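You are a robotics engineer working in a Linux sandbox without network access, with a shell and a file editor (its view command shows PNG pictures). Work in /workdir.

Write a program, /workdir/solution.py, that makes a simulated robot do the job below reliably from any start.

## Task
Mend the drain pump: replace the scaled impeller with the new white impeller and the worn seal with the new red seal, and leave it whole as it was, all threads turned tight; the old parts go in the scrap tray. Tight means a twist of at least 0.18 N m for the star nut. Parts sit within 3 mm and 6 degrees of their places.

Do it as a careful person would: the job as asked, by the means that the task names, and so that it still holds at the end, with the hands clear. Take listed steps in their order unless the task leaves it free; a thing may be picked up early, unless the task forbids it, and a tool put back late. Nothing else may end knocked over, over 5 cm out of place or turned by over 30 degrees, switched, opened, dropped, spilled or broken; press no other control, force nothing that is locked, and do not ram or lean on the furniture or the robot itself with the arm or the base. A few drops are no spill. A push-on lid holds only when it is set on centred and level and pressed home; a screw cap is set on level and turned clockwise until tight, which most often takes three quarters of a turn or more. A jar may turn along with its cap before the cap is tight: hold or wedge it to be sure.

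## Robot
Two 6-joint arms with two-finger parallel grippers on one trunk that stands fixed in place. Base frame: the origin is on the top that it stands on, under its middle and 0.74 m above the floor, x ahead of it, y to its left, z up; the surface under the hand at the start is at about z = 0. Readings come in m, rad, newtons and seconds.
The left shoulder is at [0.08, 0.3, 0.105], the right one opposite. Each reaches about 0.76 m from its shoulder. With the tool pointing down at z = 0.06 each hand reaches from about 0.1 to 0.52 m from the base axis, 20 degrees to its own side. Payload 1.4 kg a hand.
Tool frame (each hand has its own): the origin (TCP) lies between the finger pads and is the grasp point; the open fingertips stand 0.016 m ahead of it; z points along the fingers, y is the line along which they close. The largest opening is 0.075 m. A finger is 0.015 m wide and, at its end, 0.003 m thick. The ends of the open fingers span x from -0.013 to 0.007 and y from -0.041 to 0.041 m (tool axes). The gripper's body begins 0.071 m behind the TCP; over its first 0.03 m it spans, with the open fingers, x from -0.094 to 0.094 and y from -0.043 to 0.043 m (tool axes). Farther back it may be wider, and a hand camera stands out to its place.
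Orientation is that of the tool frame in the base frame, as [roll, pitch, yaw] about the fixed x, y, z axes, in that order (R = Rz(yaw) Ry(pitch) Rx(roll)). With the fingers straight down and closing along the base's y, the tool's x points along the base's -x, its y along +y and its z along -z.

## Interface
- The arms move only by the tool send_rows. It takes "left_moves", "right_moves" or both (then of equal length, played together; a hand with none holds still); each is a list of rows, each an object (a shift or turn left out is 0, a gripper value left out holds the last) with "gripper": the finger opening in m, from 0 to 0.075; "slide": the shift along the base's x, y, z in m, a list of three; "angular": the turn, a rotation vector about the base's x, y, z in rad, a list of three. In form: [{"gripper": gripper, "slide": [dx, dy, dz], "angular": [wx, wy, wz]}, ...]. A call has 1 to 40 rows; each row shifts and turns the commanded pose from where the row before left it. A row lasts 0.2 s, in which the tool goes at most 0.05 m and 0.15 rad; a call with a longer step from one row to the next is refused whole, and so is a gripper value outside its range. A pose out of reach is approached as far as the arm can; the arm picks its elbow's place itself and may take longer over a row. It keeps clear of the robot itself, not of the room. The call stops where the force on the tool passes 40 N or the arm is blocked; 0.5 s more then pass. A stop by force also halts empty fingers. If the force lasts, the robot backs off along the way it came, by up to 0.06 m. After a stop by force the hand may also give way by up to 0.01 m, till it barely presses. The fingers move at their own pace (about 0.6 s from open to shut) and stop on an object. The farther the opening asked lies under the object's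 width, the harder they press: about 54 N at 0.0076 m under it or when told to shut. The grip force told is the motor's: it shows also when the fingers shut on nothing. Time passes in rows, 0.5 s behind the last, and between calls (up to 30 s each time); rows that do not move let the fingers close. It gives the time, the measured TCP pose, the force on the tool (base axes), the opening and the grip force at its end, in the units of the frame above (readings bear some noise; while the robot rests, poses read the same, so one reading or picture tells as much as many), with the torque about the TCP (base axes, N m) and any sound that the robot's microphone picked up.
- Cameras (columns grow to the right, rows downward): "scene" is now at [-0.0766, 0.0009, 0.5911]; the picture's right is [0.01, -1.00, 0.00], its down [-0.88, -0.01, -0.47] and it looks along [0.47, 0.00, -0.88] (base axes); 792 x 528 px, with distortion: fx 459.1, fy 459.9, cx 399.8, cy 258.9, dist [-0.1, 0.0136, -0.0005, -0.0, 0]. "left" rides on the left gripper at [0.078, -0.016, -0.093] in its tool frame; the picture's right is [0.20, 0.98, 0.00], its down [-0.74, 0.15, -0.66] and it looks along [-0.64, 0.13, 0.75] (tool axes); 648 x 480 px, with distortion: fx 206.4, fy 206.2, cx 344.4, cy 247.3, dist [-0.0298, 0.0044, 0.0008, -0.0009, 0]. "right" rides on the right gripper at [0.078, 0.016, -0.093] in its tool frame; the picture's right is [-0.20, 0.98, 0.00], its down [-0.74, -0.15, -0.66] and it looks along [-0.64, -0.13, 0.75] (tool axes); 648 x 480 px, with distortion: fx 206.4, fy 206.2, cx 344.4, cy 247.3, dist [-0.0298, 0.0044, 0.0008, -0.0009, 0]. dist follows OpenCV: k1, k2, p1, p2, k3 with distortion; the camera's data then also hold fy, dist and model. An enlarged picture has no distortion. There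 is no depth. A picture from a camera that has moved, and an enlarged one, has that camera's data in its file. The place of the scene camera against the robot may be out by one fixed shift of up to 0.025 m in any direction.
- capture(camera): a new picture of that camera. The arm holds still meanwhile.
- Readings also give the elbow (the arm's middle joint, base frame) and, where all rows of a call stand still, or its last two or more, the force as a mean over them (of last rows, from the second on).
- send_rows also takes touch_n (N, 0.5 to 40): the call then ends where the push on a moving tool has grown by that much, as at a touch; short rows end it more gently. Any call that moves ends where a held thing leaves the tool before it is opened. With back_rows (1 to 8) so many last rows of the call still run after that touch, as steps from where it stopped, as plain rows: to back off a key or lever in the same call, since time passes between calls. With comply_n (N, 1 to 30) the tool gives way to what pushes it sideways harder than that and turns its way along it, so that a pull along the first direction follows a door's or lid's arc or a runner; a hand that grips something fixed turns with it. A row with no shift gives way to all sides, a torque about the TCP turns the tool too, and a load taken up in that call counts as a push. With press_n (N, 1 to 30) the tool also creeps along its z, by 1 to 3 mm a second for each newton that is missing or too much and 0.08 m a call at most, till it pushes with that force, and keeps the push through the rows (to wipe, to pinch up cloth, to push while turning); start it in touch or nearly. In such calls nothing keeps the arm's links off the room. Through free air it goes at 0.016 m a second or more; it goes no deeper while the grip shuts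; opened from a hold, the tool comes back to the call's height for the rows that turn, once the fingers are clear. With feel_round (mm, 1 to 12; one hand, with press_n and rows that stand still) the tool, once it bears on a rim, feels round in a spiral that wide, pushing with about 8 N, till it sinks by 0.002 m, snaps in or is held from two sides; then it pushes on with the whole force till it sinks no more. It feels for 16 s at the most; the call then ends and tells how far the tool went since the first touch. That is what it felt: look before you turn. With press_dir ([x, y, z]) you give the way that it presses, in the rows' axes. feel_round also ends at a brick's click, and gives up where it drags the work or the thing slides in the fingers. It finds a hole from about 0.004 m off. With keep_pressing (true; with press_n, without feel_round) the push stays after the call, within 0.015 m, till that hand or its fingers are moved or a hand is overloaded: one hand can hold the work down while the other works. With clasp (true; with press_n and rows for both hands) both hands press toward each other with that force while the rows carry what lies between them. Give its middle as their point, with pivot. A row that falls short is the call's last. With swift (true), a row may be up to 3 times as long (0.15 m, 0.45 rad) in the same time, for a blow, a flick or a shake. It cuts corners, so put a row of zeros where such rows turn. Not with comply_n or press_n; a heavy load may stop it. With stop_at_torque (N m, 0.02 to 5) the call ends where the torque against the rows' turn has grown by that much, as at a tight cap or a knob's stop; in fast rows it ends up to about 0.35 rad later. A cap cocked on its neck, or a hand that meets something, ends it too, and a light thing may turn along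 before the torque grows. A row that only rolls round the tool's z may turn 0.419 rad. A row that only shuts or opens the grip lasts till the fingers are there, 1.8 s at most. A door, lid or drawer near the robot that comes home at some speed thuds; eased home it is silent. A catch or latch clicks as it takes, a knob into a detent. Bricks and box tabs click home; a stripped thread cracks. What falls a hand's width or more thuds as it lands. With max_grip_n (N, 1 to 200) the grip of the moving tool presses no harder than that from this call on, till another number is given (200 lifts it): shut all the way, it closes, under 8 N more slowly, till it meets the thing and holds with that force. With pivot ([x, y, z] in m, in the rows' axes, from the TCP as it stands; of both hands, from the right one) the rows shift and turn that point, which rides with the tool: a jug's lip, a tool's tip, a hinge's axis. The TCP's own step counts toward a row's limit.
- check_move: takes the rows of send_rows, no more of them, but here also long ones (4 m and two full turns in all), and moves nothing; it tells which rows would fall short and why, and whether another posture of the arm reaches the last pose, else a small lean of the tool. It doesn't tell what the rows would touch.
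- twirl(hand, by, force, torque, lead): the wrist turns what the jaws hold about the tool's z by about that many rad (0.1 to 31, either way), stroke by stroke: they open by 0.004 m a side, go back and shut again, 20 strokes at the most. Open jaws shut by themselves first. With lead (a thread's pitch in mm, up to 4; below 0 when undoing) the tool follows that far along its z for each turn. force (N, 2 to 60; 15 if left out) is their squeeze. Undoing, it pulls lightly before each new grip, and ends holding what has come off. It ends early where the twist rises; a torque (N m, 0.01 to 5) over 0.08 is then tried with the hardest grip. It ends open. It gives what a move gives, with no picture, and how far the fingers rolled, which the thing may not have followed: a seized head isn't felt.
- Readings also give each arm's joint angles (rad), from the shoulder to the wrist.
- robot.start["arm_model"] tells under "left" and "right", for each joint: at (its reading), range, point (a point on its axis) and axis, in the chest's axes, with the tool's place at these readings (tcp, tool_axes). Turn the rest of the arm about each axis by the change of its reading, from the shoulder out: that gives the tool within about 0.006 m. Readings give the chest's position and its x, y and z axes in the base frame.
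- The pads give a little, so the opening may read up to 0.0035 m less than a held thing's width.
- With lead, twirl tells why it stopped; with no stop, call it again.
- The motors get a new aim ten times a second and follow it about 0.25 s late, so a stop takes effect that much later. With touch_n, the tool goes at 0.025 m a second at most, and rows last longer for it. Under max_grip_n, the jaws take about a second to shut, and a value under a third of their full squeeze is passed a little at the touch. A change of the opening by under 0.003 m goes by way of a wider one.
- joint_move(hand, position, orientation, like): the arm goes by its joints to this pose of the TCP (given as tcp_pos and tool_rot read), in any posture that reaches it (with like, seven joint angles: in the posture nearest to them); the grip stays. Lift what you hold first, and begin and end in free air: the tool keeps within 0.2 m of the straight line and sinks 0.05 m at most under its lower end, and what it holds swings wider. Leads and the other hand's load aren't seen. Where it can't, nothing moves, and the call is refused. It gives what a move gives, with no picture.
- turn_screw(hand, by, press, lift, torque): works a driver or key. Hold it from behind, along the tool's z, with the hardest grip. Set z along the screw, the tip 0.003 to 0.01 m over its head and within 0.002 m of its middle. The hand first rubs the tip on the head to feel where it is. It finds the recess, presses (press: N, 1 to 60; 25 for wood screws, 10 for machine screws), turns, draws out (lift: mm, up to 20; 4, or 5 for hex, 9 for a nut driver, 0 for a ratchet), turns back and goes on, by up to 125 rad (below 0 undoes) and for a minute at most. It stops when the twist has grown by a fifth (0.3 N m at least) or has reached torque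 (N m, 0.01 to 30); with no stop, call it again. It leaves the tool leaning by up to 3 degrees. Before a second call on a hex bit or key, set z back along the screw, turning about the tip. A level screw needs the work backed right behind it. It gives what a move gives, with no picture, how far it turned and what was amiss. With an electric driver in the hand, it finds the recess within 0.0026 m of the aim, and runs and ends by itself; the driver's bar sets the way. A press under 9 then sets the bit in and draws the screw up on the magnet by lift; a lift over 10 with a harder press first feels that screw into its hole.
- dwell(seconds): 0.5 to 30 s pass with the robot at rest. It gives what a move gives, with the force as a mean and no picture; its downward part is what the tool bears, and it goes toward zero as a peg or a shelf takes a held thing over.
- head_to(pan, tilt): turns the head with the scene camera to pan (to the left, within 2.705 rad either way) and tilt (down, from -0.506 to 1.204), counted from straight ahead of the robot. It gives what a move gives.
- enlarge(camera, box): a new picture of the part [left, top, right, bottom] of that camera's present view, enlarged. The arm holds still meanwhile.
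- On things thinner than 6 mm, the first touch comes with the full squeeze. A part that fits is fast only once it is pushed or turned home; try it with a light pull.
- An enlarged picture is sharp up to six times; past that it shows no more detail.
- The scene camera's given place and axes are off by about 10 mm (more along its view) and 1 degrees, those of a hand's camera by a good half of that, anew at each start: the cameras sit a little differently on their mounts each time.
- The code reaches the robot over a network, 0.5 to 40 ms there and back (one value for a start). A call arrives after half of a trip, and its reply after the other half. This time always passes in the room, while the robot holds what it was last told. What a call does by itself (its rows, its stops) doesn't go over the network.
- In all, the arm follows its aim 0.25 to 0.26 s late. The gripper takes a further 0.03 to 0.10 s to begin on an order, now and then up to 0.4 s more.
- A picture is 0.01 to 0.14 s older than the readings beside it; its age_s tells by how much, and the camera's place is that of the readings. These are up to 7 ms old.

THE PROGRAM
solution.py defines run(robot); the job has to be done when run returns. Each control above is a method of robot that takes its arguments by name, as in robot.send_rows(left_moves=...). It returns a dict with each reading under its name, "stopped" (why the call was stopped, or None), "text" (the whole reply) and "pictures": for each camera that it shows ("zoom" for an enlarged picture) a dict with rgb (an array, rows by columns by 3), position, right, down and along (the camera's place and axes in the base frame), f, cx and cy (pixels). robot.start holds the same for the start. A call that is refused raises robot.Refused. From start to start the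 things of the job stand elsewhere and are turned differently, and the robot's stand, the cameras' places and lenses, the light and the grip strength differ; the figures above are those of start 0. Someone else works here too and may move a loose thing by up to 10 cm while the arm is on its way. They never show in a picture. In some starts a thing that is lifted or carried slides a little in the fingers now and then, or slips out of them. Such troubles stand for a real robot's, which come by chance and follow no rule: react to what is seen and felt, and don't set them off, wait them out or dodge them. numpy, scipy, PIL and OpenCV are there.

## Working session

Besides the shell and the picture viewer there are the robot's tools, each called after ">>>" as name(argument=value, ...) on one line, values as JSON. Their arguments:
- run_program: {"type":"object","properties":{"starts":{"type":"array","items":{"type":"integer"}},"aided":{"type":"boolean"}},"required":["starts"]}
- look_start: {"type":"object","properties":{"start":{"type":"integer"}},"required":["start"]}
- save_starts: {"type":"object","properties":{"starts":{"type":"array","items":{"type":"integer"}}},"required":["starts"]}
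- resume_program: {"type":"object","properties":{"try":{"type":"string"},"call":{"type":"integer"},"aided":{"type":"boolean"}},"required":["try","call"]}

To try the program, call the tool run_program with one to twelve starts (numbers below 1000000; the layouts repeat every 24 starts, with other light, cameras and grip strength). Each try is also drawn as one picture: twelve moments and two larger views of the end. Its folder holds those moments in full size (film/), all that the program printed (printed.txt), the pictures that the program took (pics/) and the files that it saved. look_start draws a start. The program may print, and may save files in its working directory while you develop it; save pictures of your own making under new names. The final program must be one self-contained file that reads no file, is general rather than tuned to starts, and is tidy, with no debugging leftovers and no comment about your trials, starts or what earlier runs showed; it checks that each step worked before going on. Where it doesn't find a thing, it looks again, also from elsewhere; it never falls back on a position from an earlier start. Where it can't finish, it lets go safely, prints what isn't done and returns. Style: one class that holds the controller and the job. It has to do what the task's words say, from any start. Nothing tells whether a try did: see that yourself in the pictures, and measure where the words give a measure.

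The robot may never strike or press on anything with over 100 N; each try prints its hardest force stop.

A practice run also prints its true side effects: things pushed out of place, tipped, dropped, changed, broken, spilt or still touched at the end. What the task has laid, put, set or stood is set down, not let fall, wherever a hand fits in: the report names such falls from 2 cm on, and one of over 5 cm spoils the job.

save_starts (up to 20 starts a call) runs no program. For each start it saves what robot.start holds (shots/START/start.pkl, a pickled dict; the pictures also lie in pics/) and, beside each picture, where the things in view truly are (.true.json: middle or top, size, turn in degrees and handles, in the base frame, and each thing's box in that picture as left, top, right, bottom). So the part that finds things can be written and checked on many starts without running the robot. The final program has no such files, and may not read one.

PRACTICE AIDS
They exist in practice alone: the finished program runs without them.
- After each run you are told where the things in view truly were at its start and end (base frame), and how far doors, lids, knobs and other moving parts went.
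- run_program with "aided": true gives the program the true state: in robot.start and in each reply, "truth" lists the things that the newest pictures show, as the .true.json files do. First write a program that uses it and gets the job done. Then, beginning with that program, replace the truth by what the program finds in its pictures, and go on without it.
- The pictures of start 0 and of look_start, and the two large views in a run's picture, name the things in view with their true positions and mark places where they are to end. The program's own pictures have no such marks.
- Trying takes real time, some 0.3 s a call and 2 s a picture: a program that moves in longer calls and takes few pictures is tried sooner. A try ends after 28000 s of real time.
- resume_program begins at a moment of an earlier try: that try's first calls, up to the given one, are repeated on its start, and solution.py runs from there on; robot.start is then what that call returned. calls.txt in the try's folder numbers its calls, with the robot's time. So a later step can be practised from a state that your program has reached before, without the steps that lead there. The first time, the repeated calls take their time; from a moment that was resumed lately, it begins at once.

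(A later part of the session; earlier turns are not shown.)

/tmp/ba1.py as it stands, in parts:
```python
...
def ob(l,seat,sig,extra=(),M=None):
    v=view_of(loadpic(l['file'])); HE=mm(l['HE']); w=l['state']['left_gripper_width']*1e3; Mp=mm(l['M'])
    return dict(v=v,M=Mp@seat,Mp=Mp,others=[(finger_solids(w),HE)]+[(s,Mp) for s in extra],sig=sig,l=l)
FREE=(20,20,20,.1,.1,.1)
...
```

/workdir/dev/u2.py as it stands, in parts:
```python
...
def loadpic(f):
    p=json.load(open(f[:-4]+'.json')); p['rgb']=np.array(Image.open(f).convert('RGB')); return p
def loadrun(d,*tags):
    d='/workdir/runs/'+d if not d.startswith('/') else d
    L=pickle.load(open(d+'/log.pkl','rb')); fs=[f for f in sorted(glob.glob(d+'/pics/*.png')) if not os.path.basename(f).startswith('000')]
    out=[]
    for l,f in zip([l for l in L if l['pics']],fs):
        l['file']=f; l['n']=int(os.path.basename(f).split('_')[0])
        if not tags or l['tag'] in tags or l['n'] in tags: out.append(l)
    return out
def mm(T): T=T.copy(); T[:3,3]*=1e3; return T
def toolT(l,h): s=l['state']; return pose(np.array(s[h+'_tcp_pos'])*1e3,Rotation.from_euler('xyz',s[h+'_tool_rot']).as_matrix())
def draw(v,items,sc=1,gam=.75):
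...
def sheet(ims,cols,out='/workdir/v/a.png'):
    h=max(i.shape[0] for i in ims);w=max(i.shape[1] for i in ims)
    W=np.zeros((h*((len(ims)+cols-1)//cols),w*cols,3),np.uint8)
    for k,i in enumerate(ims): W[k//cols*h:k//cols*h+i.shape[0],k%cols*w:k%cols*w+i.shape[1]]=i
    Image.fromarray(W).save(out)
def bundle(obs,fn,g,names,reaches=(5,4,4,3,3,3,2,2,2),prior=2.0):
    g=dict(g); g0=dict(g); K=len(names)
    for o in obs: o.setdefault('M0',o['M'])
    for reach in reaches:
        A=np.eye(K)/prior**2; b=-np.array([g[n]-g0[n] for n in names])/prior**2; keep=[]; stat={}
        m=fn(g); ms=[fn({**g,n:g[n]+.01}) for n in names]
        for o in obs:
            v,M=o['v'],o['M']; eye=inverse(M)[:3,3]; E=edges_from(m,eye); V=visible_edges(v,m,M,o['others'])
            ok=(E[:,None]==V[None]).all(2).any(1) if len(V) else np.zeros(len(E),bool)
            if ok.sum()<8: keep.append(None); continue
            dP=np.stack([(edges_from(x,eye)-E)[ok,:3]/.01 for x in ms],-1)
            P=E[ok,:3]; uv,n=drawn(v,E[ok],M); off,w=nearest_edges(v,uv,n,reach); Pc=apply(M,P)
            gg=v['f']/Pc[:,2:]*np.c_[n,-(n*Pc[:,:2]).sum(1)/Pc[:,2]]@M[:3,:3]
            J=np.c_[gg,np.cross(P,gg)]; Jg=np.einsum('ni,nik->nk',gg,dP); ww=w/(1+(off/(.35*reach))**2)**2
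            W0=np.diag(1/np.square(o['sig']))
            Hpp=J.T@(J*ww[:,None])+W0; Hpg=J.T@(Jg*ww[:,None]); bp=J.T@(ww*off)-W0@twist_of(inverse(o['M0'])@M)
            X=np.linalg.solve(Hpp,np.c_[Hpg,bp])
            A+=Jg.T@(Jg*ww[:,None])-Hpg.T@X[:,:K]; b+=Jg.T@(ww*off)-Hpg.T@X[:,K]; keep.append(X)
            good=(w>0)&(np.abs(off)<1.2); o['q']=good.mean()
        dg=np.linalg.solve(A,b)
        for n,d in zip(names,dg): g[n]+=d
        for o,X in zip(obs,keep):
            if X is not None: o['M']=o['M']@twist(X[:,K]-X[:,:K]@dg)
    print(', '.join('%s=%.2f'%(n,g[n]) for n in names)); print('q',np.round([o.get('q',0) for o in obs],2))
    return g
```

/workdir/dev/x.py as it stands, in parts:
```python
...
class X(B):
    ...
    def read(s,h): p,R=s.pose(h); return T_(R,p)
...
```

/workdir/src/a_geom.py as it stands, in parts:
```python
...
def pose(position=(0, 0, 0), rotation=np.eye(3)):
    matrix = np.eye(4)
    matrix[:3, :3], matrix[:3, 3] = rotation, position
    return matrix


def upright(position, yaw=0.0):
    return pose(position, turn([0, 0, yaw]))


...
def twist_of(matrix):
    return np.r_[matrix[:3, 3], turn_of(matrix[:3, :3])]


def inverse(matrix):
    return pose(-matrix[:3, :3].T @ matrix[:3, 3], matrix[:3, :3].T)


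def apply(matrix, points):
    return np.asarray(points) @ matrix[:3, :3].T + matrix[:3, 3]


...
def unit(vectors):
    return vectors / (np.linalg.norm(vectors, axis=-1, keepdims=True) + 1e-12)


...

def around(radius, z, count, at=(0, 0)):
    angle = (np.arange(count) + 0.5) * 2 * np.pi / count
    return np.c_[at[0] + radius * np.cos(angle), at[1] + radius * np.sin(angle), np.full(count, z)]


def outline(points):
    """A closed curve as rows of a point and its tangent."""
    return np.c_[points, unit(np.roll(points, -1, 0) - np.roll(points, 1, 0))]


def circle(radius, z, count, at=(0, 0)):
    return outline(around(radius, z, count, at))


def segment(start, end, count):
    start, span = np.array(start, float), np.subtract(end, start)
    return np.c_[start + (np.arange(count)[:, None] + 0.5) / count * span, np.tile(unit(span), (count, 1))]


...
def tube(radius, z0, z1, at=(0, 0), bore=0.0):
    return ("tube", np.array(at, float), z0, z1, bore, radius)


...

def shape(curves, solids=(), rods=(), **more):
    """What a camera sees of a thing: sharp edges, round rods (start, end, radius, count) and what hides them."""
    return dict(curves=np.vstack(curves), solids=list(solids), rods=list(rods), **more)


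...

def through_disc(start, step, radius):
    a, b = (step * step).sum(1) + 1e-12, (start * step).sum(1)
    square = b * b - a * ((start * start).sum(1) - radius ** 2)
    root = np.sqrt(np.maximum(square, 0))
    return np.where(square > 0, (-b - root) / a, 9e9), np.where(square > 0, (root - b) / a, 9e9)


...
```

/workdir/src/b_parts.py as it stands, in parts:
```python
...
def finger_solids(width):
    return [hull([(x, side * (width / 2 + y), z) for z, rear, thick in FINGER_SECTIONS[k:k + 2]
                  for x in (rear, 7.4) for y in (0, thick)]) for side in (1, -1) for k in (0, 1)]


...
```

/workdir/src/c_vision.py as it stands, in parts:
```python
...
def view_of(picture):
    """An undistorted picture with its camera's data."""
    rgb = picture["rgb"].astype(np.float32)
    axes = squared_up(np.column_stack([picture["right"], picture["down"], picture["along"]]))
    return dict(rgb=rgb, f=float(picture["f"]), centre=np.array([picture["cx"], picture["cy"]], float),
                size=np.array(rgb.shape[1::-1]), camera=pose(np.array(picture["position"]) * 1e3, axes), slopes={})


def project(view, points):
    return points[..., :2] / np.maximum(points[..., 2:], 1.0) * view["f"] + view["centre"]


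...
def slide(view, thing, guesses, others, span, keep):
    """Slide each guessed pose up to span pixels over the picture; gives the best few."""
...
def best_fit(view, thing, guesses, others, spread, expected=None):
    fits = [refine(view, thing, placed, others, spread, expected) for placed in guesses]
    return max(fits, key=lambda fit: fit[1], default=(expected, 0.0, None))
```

View /workdir/v/a.png

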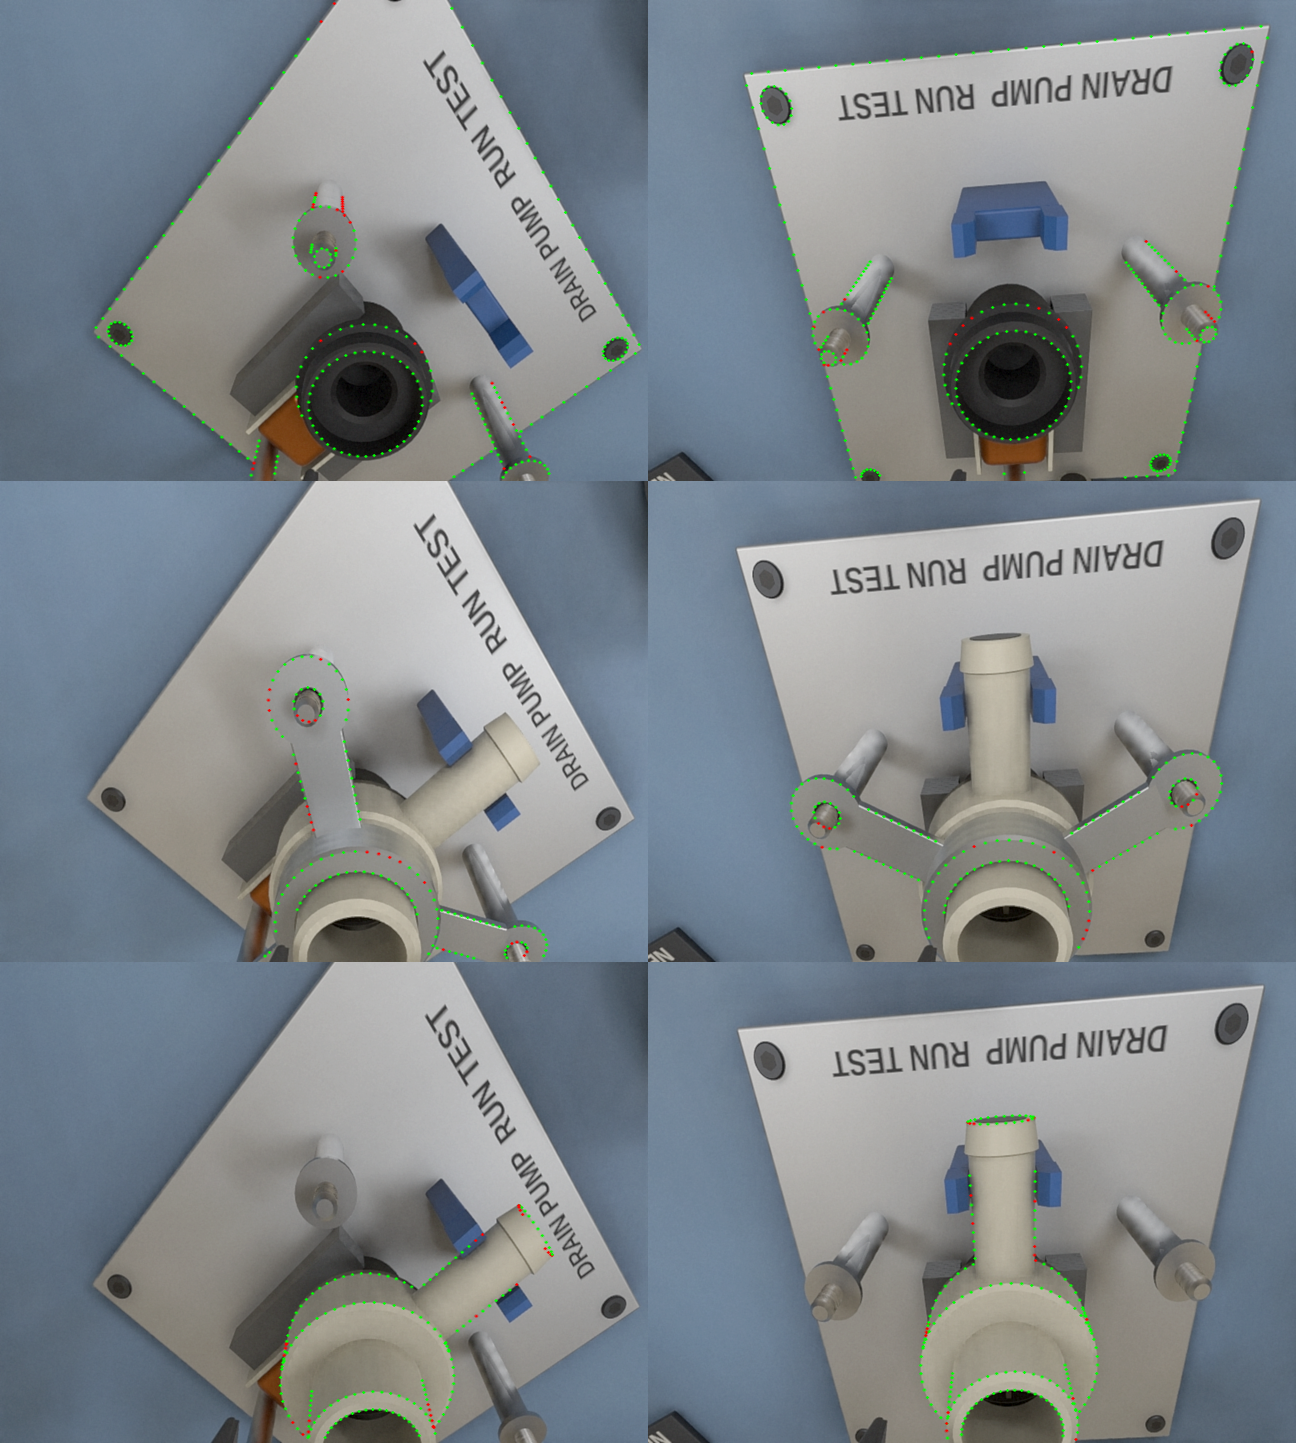

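```bash
cd /workdir; cat > /tmp/ba2.py <<'E'
exec(open('/tmp/ba1.py').read().split('def body')[0])
def star(r,a,b,z,n=60):
    t=(np.arange(n)+.5)*2*np.pi/n; r=r-a*np.cos(6*t)+b*np.cos(12*t); return outline(np.c_[r*np.cos(t),r*np.sin(t),z+0*t])
def nut(g):
    return shape([star(g['r1'],g['a1'],g['b1'],26),star(g['r2'],g['a2'],g['b2'],g['z2']),star(g['r3'],g['a2'],g['b2'],g['z3']),circle(g['cr'],g['z0'],24)],
      [tube(6.9,0,12),tube(11.6,g['z3'],24),tube(10.4,24,26)],[((0,0,1),(0,0,11),g['cr'],5)])
obs=[]
# the nuts on the assembled pump, from the older looks
old=pickle.load(open('/tmp/obs.pkl','rb')) if os.path.exists('/tmp/obs.pkl') else []
print(len(old))
for o in old:
    if o['q']<.7: continue
    v=view_of(loadpic('/workdir/'+o['l']['file'])); Mp=mm(o['M'])
    for s in STUDS:
        M=Mp@pose((*s,92))
        if M[2,3]*1/v['f']<.33: obs.append(dict(v=v,M=M,Mp=Mp,others=[(finger_solids(75),mm(o['HE'])),([tube(18,88,121),tube(24.5,88,106)],Mp)],sig=(.4,.4,.4,.005,.005,.02)))
print(len(obs))
L=loadrun('008_start0'); HE=mm([l for l in L if 'HE' in l][0]['HE'])
g=dict(r1=11,a1=1,b1=0,r2=12.3,a2=1.1,b2=0,z2=24,r3=12.3,z3=12,cr=7,z0=0)
held=[]
for l in loadrun('008_start0','heldnut'):
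    v=view_of(loadpic(l['file'])); oth=[(finger_solids(25.4),HE)]
    G=[HE@pose((x,0,z),np.diag([-1,1,-1]))@upright((0,0,0),a) for x in(-2,0,2) for z in(18,20,22) for a in np.arange(6)*np.pi/18]
    M,q,_=best_fit(v,nut(g),slide(v,nut(g),G,oth,8,6),oth,(3,3,3,.02,.02,.3)); print(q,twist_of(inverse(HE)@M)[:3])
    held.append(dict(v=v,M=M,others=oth,sig=(3,3,3,.02,.02,.3)))
g=bundle(obs+held,nut,g,list(g),reaches=(8,8,6,6,4,4,3,3,2,2))
print(np.median([twist_of(inverse(o['M0'])@o['M']) for o in obs],0))
def crop(o,m,r=110,sc=2):
    im=draw(o['v'],[(m,o['M'],o['others'])],sc,.55); c=(project(o['v'],apply(o['M'],[0,0,15.]))*sc).astype(int); im=np.pad(im,((400,400),(400,400),(0,0))); r*=sc
    return im[c[1]+400-r:c[1]+400+r,c[0]+400-r:c[0]+400+r]
obs.sort(key=lambda o:o['M'][2,3]/o['v']['f'])
sheet([crop(o,nut(g)) for o in obs[:6]]+[crop(o,nut(g),220,1) for o in held[::2]],3)
E
python3 /tmp/ba2.py
```

```text
90
2
0.375 [ 1.1  -0.27 20.87]
0.3854166666666667 [ 0.86 -0.28 21.2 ]
0.3404255319148936 [ 1.33 -0.36 20.28]
0.35106382978723405 [ 1.54 -0.39 19.8 ]
0.3684210526315789 [ 2.23 -0.33 18.75]
0.37 [ 3.41 -0.59 17.01]
r1=11.15, a1=0.81, b1=0.00, r2=13.07, a2=0.89, b2=-0.03, z2=23.93, r3=12.68, z3=13.10, cr=7.45, z0=0.15
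q [0.88 0.78 0.77 0.78 0.76 0.73 0.82 0.8 ]
[-0.28  0.02  0.1  -0.   -0.    0.  ]
```

View /workdir/v/a.png

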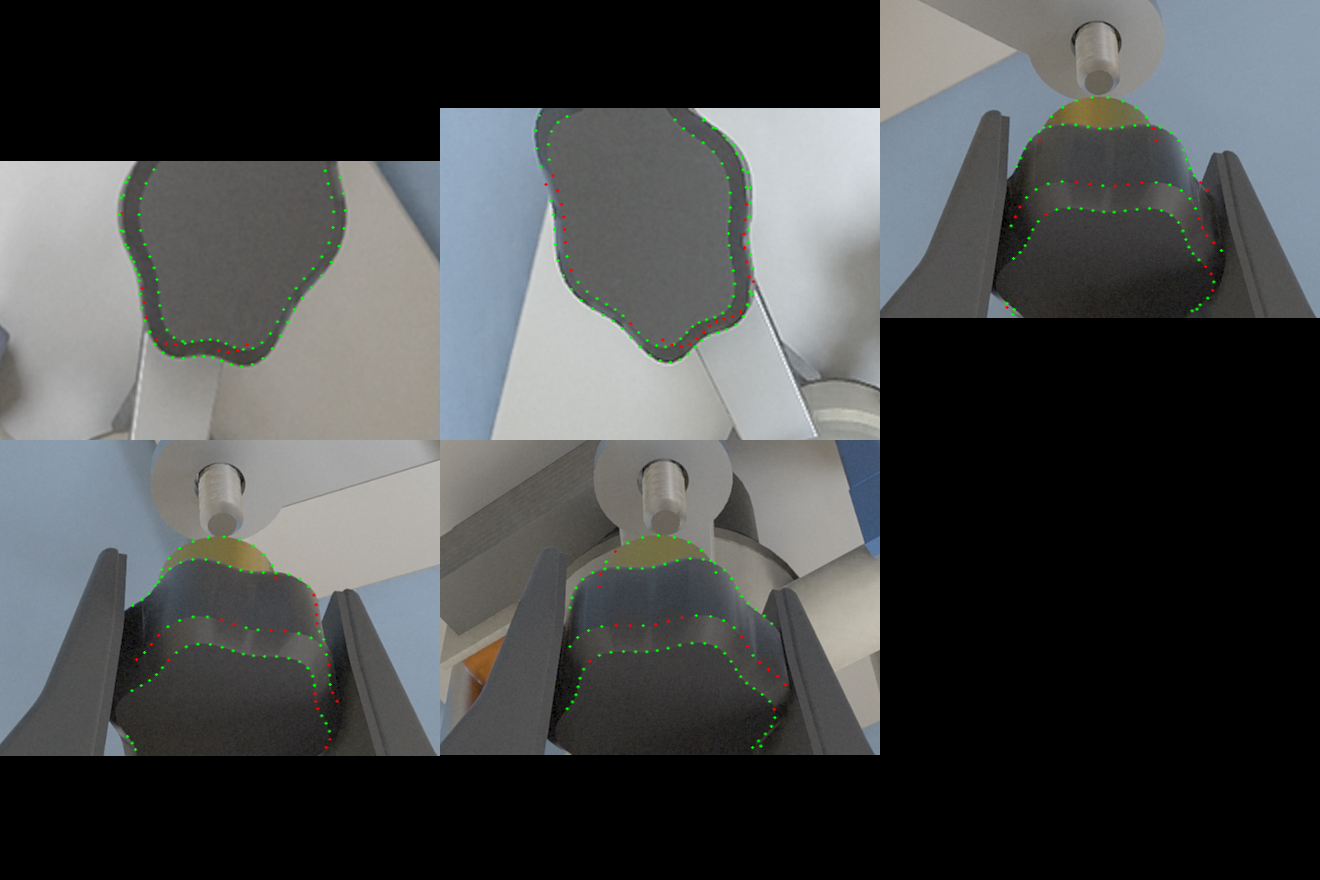

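```bash
cd /workdir; python3 - <<'E'
s=open('/tmp/ba2.py').read()
s=s.replace("<.33:","<.62:").replace("g=dict(r1=11,a1=1,b1=0,r2=12.3,a2=1.1,b2=0,z2=24,r3=12.3,z3=12,cr=7,z0=0)","g=dict(r1=11.15,a1=.8,b1=0,r2=13,a2=.9,b2=0,z2=24,r3=13,z3=12.5,cr=7.45,z0=0)")
s=s.replace("held=[]","""for l in loadrun('008_start0',10,12,83,86,154,156):
    j={10:1,12:1,83:0,86:0,154:2,156:2}[l['n']]; o=ob(l,pose((*STUDS[j],92)),(.3,.3,.3,.004,.004,.02)); obs+=[o,dict(o),dict(o)]
held=[]""").replace("tube(6.9,0,12),tube(11.6,g['z3'],24),tube(10.4,24,26)","tube(7.4,0,12),tube(12.3,g['z3'],24),tube(10.4,24,26)")
s=s.replace("obs.sort","print([twist_of(inverse(HE)@o['M'])[:3] for o in held]);obs.sort")
open('/tmp/ba2.py','w').write(s)
E
python3 /tmp/ba2.py | cut -c1-200 | tail -14
cat > /tmp/ba3.py <<'E'
exec(open('/tmp/ba1.py').read().split('def body')[0])
def seal(g): return shape([circle(g['ro'],g['zo'],60),circle(g['ri'],g['zi'],54),circle(g['ro'],g['z0'],60)],[tube(28.4,0,4.6,bore=24.5)])
def imp(g):
    vane=np.vstack([segment((8,s*g['vw'],g['vz']),(17,s*g['vw'],g['vz']),5) for s in(1,-1)])
    return shape([circle(g['kr'],g['kz'],20),circle(g['dr'],g['dz'],48),circle(g['rr'],g['z0'],24)],[tube(5.9,38,53.5),tube(18.9,35.5,37.7),tube(9.9,0,36)],[((0,0,2),(0,0,30),g['rr'],10)])
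S=[tube(23,56,67,bore=20.3)]
obs=[ob(l,pose((0,0,56)),(.5,.5,1,.005,.005,.02),[S]) for l in loadrun('008_start0','open')+loadrun('009_start0','open','gripseal')]
L=loadrun('009_start0'); HEr=mm([l for l in L if 'HE' in l][-1]['HE']); HEl=mm([l for l in L if 'HE' in l][0]['HE'])
g=dict(ro=28.5,zo=5,ri=24.5,zi=5,z0=0)
def free(l,m,p,HE,h,span=50):
    v=view_of(loadpic(l['file'])); oth=[(finger_solids(l['state'][h+'_gripper_width']*1e3),HE)]; M=HE@inverse(toolT(l,h))@pose(p)
    G=[M@pose((0,0,z)) for z in(-12,-6,0,6,12)]
    M,q,_=best_fit(v,m,slide(v,m,G,oth,span,4),oth,(20,20,20,.05,.05,.01)); print(l['n'],q,end='; ')
    return dict(v=v,M=M,others=oth,sig=(20,20,20,.05,.05,.01))
ex=[free(l,seal(g),(315,-257,18),HEr,'right',90) for l in loadrun('009_start0',383,386,389,395)]
hd=[]
for l in loadrun('009_start0',308,313):
    v=view_of(loadpic(l['file'])); oth=[(finger_solids(56),HEl)]; m=seal(g)
    M,q,_=best_fit(v,m,slide(v,m,[HEl@pose((0,0,16),np.diag([-1,1,-1]))],oth,20,1),oth,FREE); hd.append(dict(v=v,M=M,others=oth,sig=FREE)); print(q,twist_of(inverse(HEl)@M)[:3])
g=bundle(obs+ex+hd,seal,g,['ro','ri','zi','z0']); print([twist_of(inverse(o['Mp'])@o['M'])[:3] for o in obs][:5])
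ims=[draw(o['v'],[(seal(g),o['M'],o['others'])],.8) for o in (obs[-1],ex[0],hd[1])]
obs=[ob(l,pose((0,0,26)),(.5,.5,.5,.005,.005,.02),[S+[tube(25,10,57)]]) for l in loadrun('009_start0','noseal')]
g=dict(kr=6,kz=53.5,dr=19,dz=37.7,rr=10,z0=0,vw=1,vz=45)
ex=[free(l,imp(g),(254,-384,0),HEr,'right',90) for l in loadrun('009_start0',400,403,406,412)]
hd=[]
for l in loadrun('009_start0',350,356):
    v=view_of(loadpic(l['file'])); oth=[(finger_solids(11.5),HEl)]; m=imp(g)
    M,q,_=best_fit(v,m,slide(v,m,[HEl@pose((0,0,60),np.diag([-1,1,-1]))],oth,20,1),oth,FREE); hd.append(dict(v=v,M=M,others=oth,sig=FREE)); print(q,twist_of(inverse(HEl)@M)[:3])
g=bundle(obs+ex+hd,imp,g,['kr','kz','dr','dz','rr','z0']); print([twist_of(inverse(o['Mp'])@o['M'])[:3] for o in obs][:5])
ims+=[draw(o['v'],[(imp(g),o['M'],o['others'])],.8) for o in (obs[-1],ex[0],hd[1])]
sheet(ims,3,'/workdir/v/b.png')
E
python3 /tmp/ba3.py
```

```text
104
0.5434782608695652 [-0.01  0.15 21.96]
0.6021505376344086 [-0.16  0.22 22.24]
0.6333333333333333 [ 0.12  0.22 21.46]
0.5730337078651685 [ 0.04  0.22 21.54]
0.5581395348837209 [ 0.59  0.31 20.76]
0.5697674418604651 [ 0.59  0.27 20.71]
r1=11.20, a1=0.80, b1=0.00, r2=13.01, a2=0.95, b2=0.01, z2=23.68, r3=12.73, z3=13.33, cr=7.47, z0=-0.01
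q [0.58 0.57 0.81 0.65 0.75 0.89 0.77 0.66 0.67 0.61 0.66 0.67 0.67 0.88 0.7  0.79 0.78 0.83 0.72 0.61 0.66 0.67 0.6  0.74 0.66 0.83 0.62 0.67 0.67 0.65 0.85 0.92 0.81
 0.72 0.71 0.85 0.81 0.72 0.84 0.73 0.68 0.61 0.68 0.8  0.66 0.66 0.58 0.55 0.57 0.8  0.66 0.67 0.66 0.59 0.7  0.82 0.66 0.7  0.97 0.67 0.62 0.73 0.56 0.64 0.66 0.72
 0.85 0.93 0.79 0.7  0.75 0.72 0.69 0.79 0.57 0.64 0.71 0.67 0.64 0.69 0.79 0.62 0.65 0.74 0.76 0.72 0.72 0.81 0.62 0.71 0.64 0.67 0.75 0.9  0.78 0.64 0.93 0.75 0.68
 0.59 0.77 0.76 0.65 0.66 0.75 0.75 0.75 0.73 0.73 0.73 0.68 0.68 0.68 0.7  0.7  0.7  0.78 0.78 0.78 0.8  0.8  0.8  0.63 0.71 0.65 0.6  0.73 0.74]
[-0.12 -0.03  0.01  0.   -0.    0.  ]
[array([-0.36,  0.26, 22.49]), array([-0.4 ,  0.29, 22.61]), array([ 0.4 ,  0.14, 20.9 ]), array([-0.28,  0.31, 22.03]), array([ 0.46,  0.39, 20.94]), array([ 0.59,  0.29, 20.68])]
383 0.7183098591549296; 386 0.75177304964539; 389 0.7746478873239436; 395 0.6338028169014085; 0.6484375 [ 0.8   0.24 17.96]
0.5703125 [ 0.81  0.24 18.05]
ro=28.45, ri=24.31, zi=6.13, z0=1.65
q [0.92 0.87 0.86 0.9  0.86 0.92 0.87 0.92 0.89 0.85 0.95 0.8  0.76 0.72 0.85]
[array([ 0.03,  0.06, 56.04]), array([-0.02, -0.07, 55.99]), array([-0.14,  0.05, 56.05]), array([ 0.  ,  0.06, 55.59]), array([ 0.06, -0.02, 56.4 ])]
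400 0.7692307692307693; 403 0.7397260273972602; 406 0.7432432432432432; 412 0.7702702702702703; 0.639344262295082 [ 0.77  0.38 61.51]
0.6 [ 2.27  0.27 61.4 ]
kr=6.24, kz=53.87, dr=19.04, dz=36.97, rr=10.31, z0=-0.30
q [0.83 0.86 0.92 0.86 0.87 0.87 0.94 0.78 0.77 0.77 0.81 0.68 0.71]
[array([-0.06, -0.02, 25.98]), array([ 0.02, -0.05, 26.01]), array([-0.12,  0.01, 25.96]), array([-0.01,  0.11, 25.85]), array([-0.12, -0.1 , 26.16])]
```

View /workdir/v/b.png

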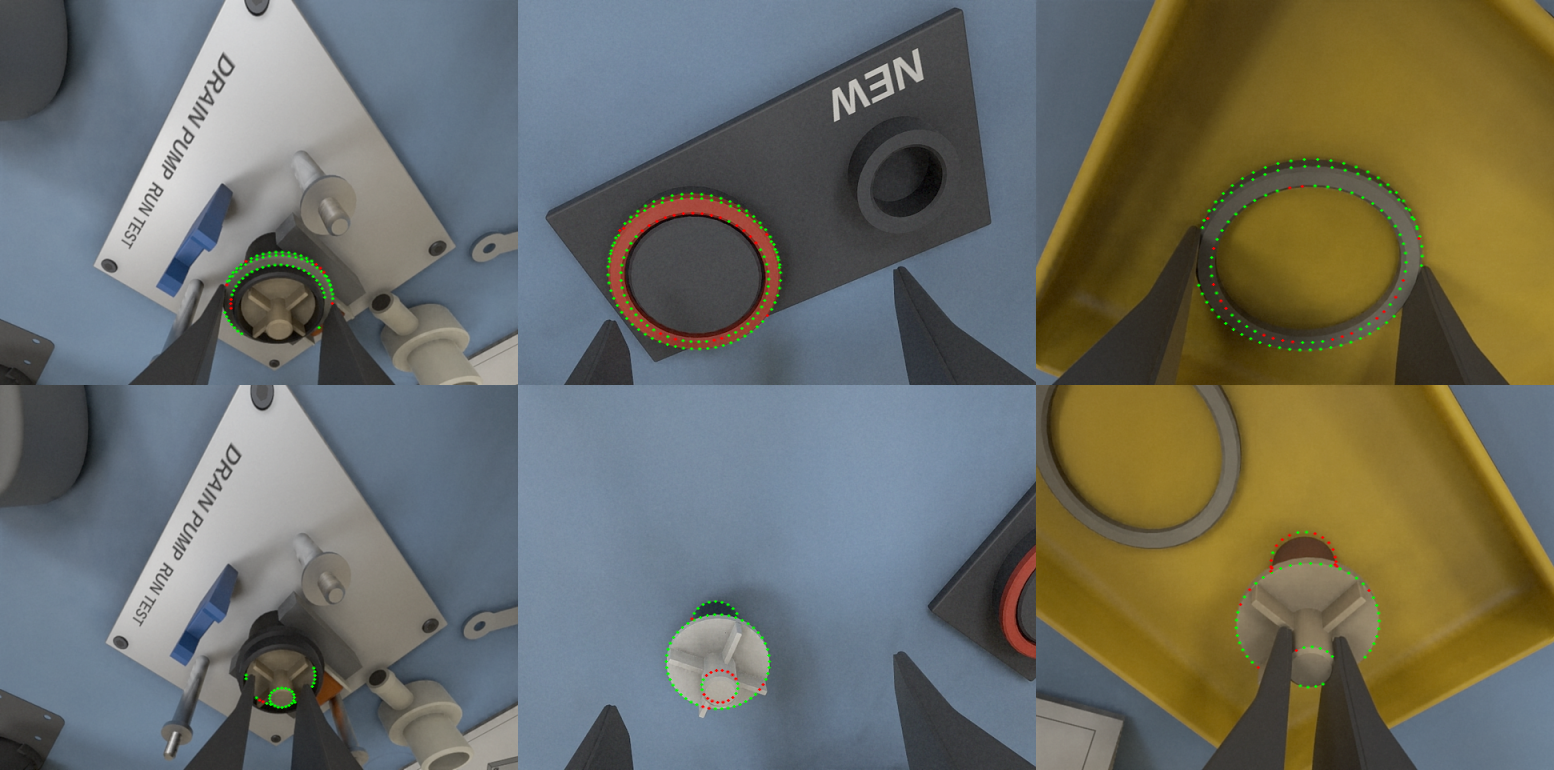

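```bash
cd /workdir; python3 - <<'E'
exec(open('dev/u2.py').read())
ims=[]
for n,c,r in((313,(335,320),160),(383,(220,340),125),(298,(335,300),160),(356,(340,290),130),(400,(250,340),90),(360,(335,215),95)):
    l=loadrun('009_start0',n)[0]; im=loadpic(l['file'])['rgb'][c[1]-r:c[1]+r,c[0]-r:c[0]+r].astype(float)
    im=(255*((im-im.min())/(im.max()-im.min()))**.8).astype(np.uint8); ims.append(cv2.resize(im,(520,520),interpolation=cv2.INTER_CUBIC))
sheet(ims,3)
E
```

```text
(no output)
```

View /workdir/v/a.png

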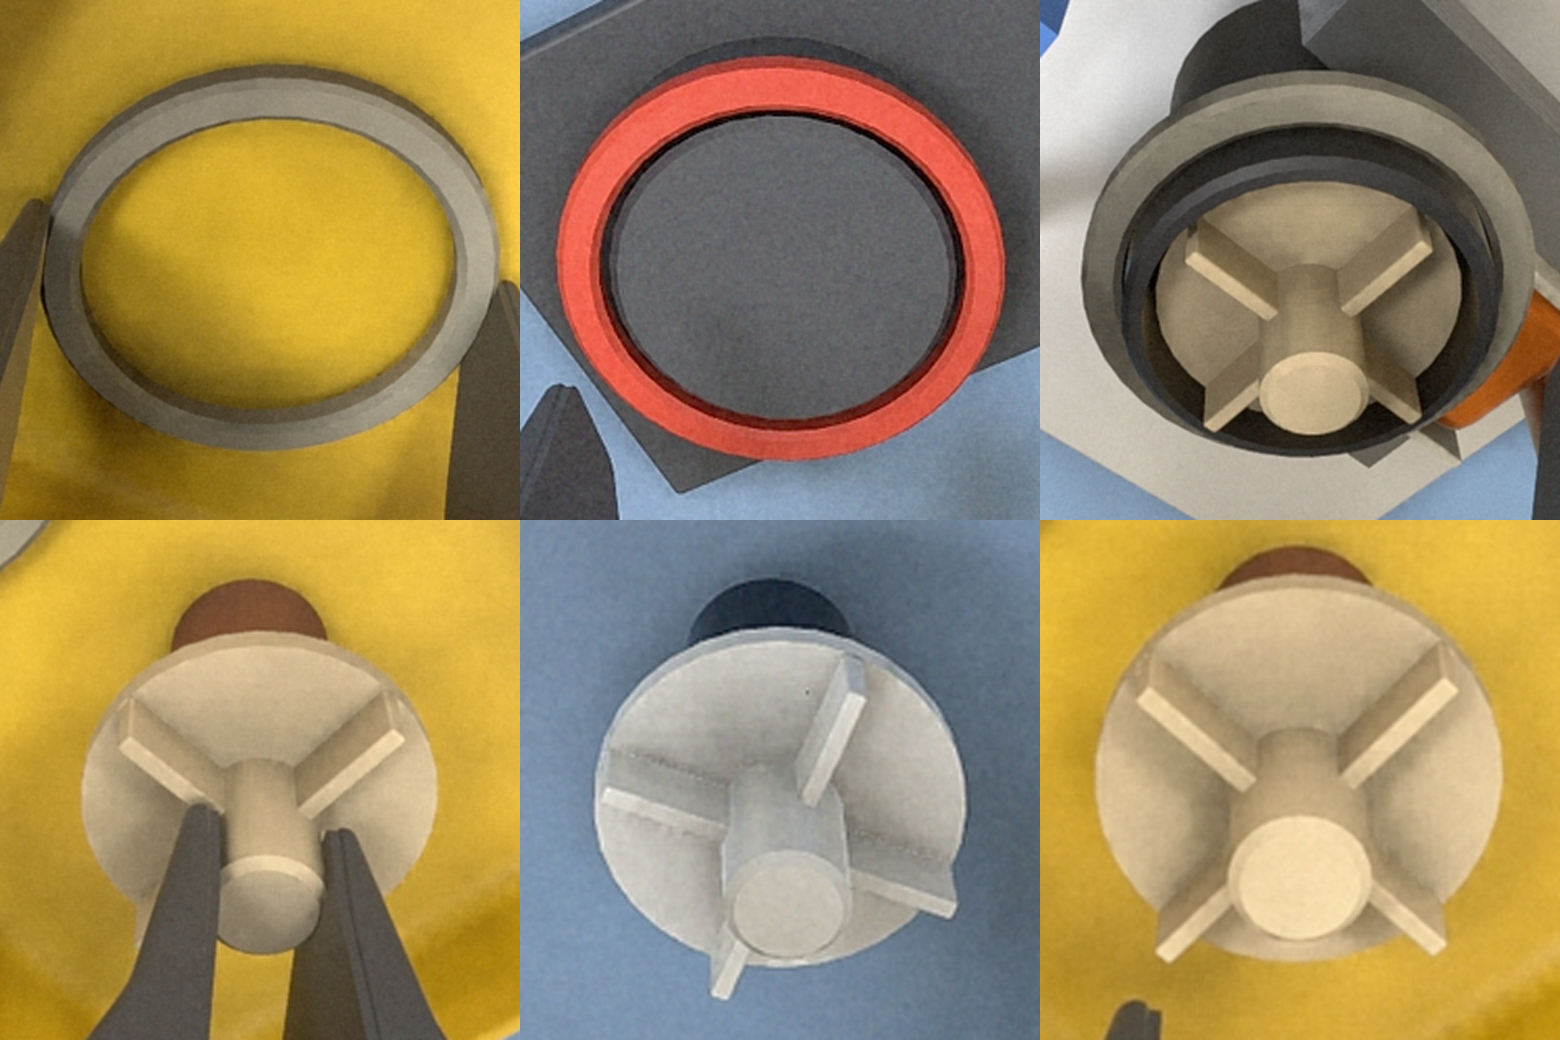

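```bash
cd /workdir; python3 - <<'E'
s=open('src/a_geom.py').read()
a=s.index('def shape('); b=s.index('def through_disc')
s=s[:a]+'''def lathe(profile, count, at=(0, 0), lobes=0.0):
    """The corners of an (r, z) profile that runs anticlockwise, each with the normals of its two faces."""
    faces = unit(np.diff(np.array(profile, float), axis=0))
    rows = []
    for (radius, z), *pair in zip(profile[1:], faces, faces[1:]):
        curve = circle(radius, z, count, at, lobes)
        outward = np.cross(curve[:, 3:], (0, 0, 1))
        rows.append(np.hstack([curve] + [outward * dz - (0, 0, dr) for dr, dz in pair]))
    return np.vstack(rows)


def shape(curves=(), rims=(), rods=(), solids=(), **more):
    """What a camera sees of a thing: curves always, rims and rods (start, end, radius, count) in outline only."""
    return dict(curves=np.vstack([np.empty((0, 6)), *curves]), rims=np.vstack([np.empty((0, 12)), *rims]),
                rods=list(rods), solids=list(solids), **more)


def edges_from(thing, eye):
    rims = thing["rims"]
    toward = eye - rims[:, :3]
    rows = [thing["curves"], rims[(toward * rims[:, 6:9]).sum(1) * (toward * rims[:, 9:]).sum(1) < 0, :6]]
    for start, end, radius, count in thing["rods"]:
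        axis = segment(start, end, count)
        toward = eye - axis[0, :3]
        toward -= axis[0, 3:] * (toward @ axis[0, 3:])
        cosine = min(1.0, radius / np.linalg.norm(toward))
        aside = np.cross(axis[0, 3:], unit(toward)) * np.sqrt(1 - cosine ** 2)
        rows += [axis + np.r_[radius * (cosine * unit(toward) + side * aside), 0, 0, 0] for side in (1, -1)]
    return np.vstack(rows)


'''+s[b:]
s=s.replace('''def around(radius, z, count, at=(0, 0)):
    angle = (np.arange(count) + 0.5) * 2 * np.pi / count
''','''def around(radius, z, count, at=(0, 0), lobes=0.0):
    angle = (np.arange(count) + 0.5) * 2 * np.pi / count
    radius = radius - lobes * np.cos(6 * angle)
''').replace('''def circle(radius, z, count, at=(0, 0)):
    return outline(around(radius, z, count, at))''','''def circle(radius, z, count, at=(0, 0), lobes=0.0):
    return outline(around(radius, z, count, at, lobes))''')
open('src/a_geom.py','w').write(s)
s=open('dev/u2.py').read()
s=s.replace("m=fn(g); ms=[fn({**g,n:g[n]+.01}) for n in names]","m=fn(g); ms=[fn({**g,n:g[n]+1e-4}) for n in names]")
s=s.replace("dP=np.stack([(edges_from(x,eye)-E)[ok,:3]/.01 for x in ms],-1)","""Es=[edges_from(x,eye) for x in ms]
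            if any(len(x)!=len(E) for x in Es): keep.append(None); continue
            dP=np.stack([(x-E)[ok,:3]/1e-4 for x in Es],-1)""")
open('dev/u2.py','w').write(s)
s=open('/tmp/ba3.py').read()
a=s.index('def seal'); b=s.index('S=[tube')
s=s[:a]+'''def seal(g):
    i,o,c,d,h=g['ri'],g['ro'],g['c'],g['d'],g['h']
    p=[(i+d,0),(o-c,0),(o,c),(o,h-c),(o-c,h),(i+d,h),(i,h-d),(i,d)]
    return shape(rims=[lathe(p+p[:2],60)])
def imp(g):
    return shape(rims=[lathe([(0,g['d0']),(g['dr'],g['d0']),(g['dr'],g['dz']),(0,g['dz'])],48),lathe([(0,0),(g['rr']-g['rc'],0),(g['rr'],g['rc']),(g['rr'],30)],24)],
     curves=[circle(g['kr'],g['kz'],20)],solids=[tube(5.9,37,53),tube(18.9,35,37),tube(9.7,1,36)],rods=[((0,0,2),(0,0,30),g['rr'],10)])
'''+s[b:]
s=s.replace("g=dict(ro=28.5,zo=5,ri=24.5,zi=5,z0=0)","g=dict(ro=28.5,ri=23.5,c=1,d=1,h=5)").replace("['ro','ri','zi','z0']","list(g)").replace("pose((0,0,56)),(.5,.5,1,","pose((0,0,56.3)),(.3,.3,1,")
s=s.replace("g=dict(kr=6,kz=53.5,dr=19,dz=37.7,rr=10,z0=0,vw=1,vz=45)","g=dict(kr=6,kz=53,dr=19,dz=37.3,d0=35.3,rr=10,rc=1)").replace("['kr','kz','dr','dz','rr','z0']","list(g)")
s=s.replace("ims=[draw","print([twist_of(inverse(HEl)@o['M']@pose(rotation=np.diag([-1,1,-1])))*[1,1,1,57,57,57] for o in hd]);ims=[draw").replace("ims+=[draw","print([twist_of(inverse(HEl)@o['M']@pose(rotation=np.diag([-1,1,-1])))*[1,1,1,57,57,57] for o in hd]);ims+=[draw")
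open('/tmp/ba3.py','w').write(s)
s=open('/tmp/ba2.py').read()
a=s.index('def star'); b=s.index('obs=[]')
s=s[:a]+'''def nut(g):
    r=g['r']
    return shape(rims=[lathe([(0,g['z0']),(r-g['c0'],g['z0']),(r,g['z0']+g['c0']),(r,26-g['c2']),(g['r1'],26),(0,26)],60,lobes=g['a']),lathe([(0,0),(g['cr']-g['cc'],0),(g['cr'],g['cc']),(g['cr'],12)],24)],
      solids=[tube(7.2,.5,12),tube(12,13,24)],rods=[((0,0,1),(0,0,11),g['cr'],5)])
'''+s[b:]
s=s.replace("g=dict(r1=11.15,a1=.8,b1=0,r2=13,a2=.9,b2=0,z2=24,r3=13,z3=12.5,cr=7.45,z0=0)","g=dict(r=13,r1=11.2,a=.9,z0=12,c0=1,c2=2,cr=7.5,cc=.5)")
open('/tmp/ba2.py','w').write(s)
E
python3 /tmp/ba3.py;  python3 /tmp/ba2.py | cut -c1-200 | tail -13
```

```text
383 0.8416666666666667; 386 0.75; 389 0.875; 395 0.7916666666666666; 0.9090909090909091 [ 0.83  0.05 17.66]
0.9181818181818182 [ 1.14  0.13 17.19]
ro=28.43, ri=23.36, c=1.15, d=1.32, h=5.71
q [0.87 0.8  0.75 0.88 0.88 0.84 0.85 0.84 0.82 0.88 0.82 0.88 0.78 0.91 0.97]
[array([ 0.01,  0.05, 56.38]), array([ 0.01, -0.04, 56.4 ]), array([ 0.09,  0.06, 56.26]), array([-0.03,  0.02, 55.97]), array([ 0.02, -0.01, 56.82])]
[array([ 1.08, -0.01, 17.68,  0.22, -1.72, -0.03]), array([ 1.16,  0.07, 17.52,  0.15, -0.51, -0.1 ])]
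400 0.8271604938271605; 403 0.8289473684210527; 406 0.8289473684210527; 412 0.8; 0.6949152542372882 [ 1.17  0.29 61.7 ]
0.6349206349206349 [ 0.82  0.6  62.43]
kr=6.21, kz=53.79, dr=19.04, dz=36.95, d0=33.88, rr=10.03, rc=1.93
q [0.81 0.85 0.92 0.86 0.84 0.83 0.81 0.79 0.77 0.87 0.88 0.8  0.59]
[array([-0.06, -0.02, 25.98]), array([ 0.02, -0.04, 25.99]), array([-0.11,  0.01, 25.95]), array([-0.01,  0.12, 25.88]), array([-0.14, -0.1 , 26.14])]
[array([ 1.77,  0.11, 61.49,  0.03, -0.25, -0.02]), array([ 1.38,  0.46, 62.44,  0.52,  1.95, -0.12])]
0.8 [-1.01  0.43 24.16]
0.6857142857142857 [ 0.46  0.13 21.66]
0.7837837837837838 [-0.48  0.39 22.93]
0.8 [ 0.15  0.19 21.71]
0.8181818181818182 [-0.04  0.53 22.2 ]
0.8529411764705882 [ 0.96  0.13 20.64]
r=12.93, r1=11.07, a=0.95, z0=12.31, c0=1.31, c2=2.46, cr=9.33, cc=3.24
q [0.75 0.81 0.93 0.8  0.84 1.   0.86 0.84 0.74 0.81 0.82 0.77 0.77 0.98 0.85 0.93 0.87 0.85 0.74 0.66 0.8  0.79 0.68 0.83 0.81 0.83 0.81 0.66 0.71 0.66 0.93 1.   0.79
 0.76 0.86 0.97 0.97 0.81 0.98 0.73 0.76 0.72 0.85 0.82 0.77 0.71 0.69 0.75 0.72 1.   0.82 0.9  0.72 0.82 0.8  0.92 0.75 0.73 0.98 0.75 0.76 0.8  0.71 0.62 0.79 0.82
 0.83 1.   0.78 0.82 0.85 0.84 0.82 0.92 0.68 0.82 0.85 0.81 0.79 0.79 0.82 0.71 0.85 0.83 0.93 0.86 0.83 0.96 0.81 0.82 0.82 0.82 0.93 0.97 0.81 0.7  1.   0.88 0.76
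 0.7  0.83 0.88 0.73 0.77 0.87 0.87 0.87 0.74 0.74 0.74 0.76 0.76 0.76 0.71 0.71 0.71 0.84 0.84 0.84 0.78 0.78 0.78 0.44 0.4  0.54 0.51 0.68 0.54]
[-0.05 -0.04  0.02  0.   -0.   -0.  ]
[array([-0.32,  0.24, 23.16]), array([-0.37,  0.17, 23.06]), array([-0.21, -0.01, 22.55]), array([ 0.36, -0.15, 21.5 ]), array([-0.75,  0.68, 23.35]), array([ 0.46,  0.51, 21.6 ])]
```

View /workdir/v/b.png

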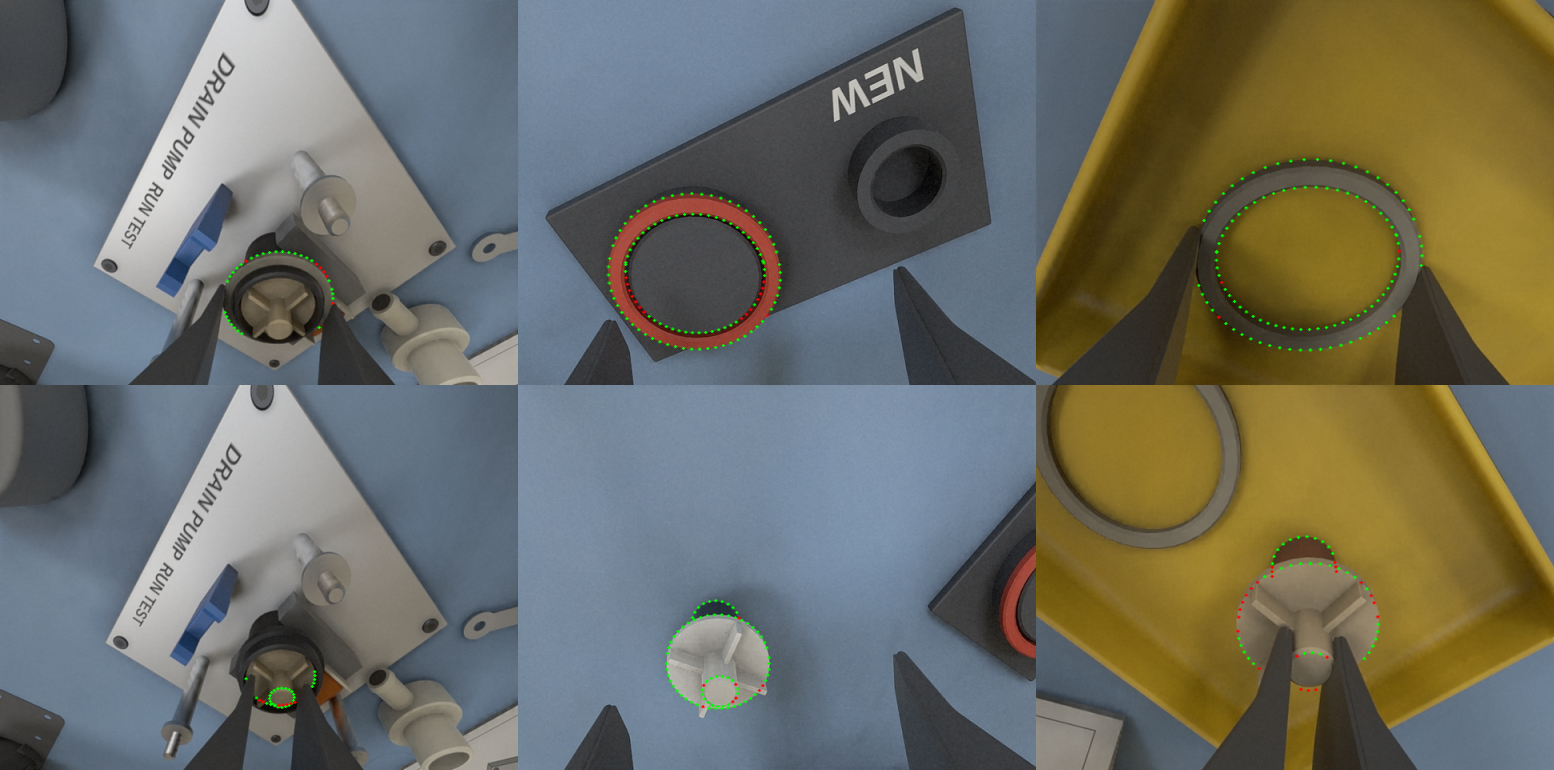

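```bash
cd /workdir; python3 - <<'E'
exec(open('dev/u2.py').read())
ims=[]
for n in (6,12,86,156):
    l=loadrun('008_start0',n)[0]; v=view_of(loadpic(l['file'])); 
    for s in STUDS:
        P=apply(mm(l['M']),[*s,104]); c=project(v,P).astype(int); r=int(24*v['f']/P[2])
        if n==86 and s[1]>1 or n==156 and s[1]>-1: continue
        if (c<r).any() or (c>v['size']-r).any(): continue
        im=v['rgb'][c[1]-r:c[1]+r,c[0]-r:c[0]+r]; im=(255*((im-im.min())/(im.max()-im.min()))**.7).astype(np.uint8); ims.append(cv2.resize(im,(380,380),interpolation=cv2.INTER_CUBIC))
l=loadrun('008_start0',208)[0]; ims.append(cv2.resize((255*(loadpic(l['file'])['rgb'][180:480,140:440]/200.).clip(0,1)**.6).astype(np.uint8),(380,380),interpolation=cv2.INTER_CUBIC))
sheet(ims,4)
E
```

```text
(no output)
```

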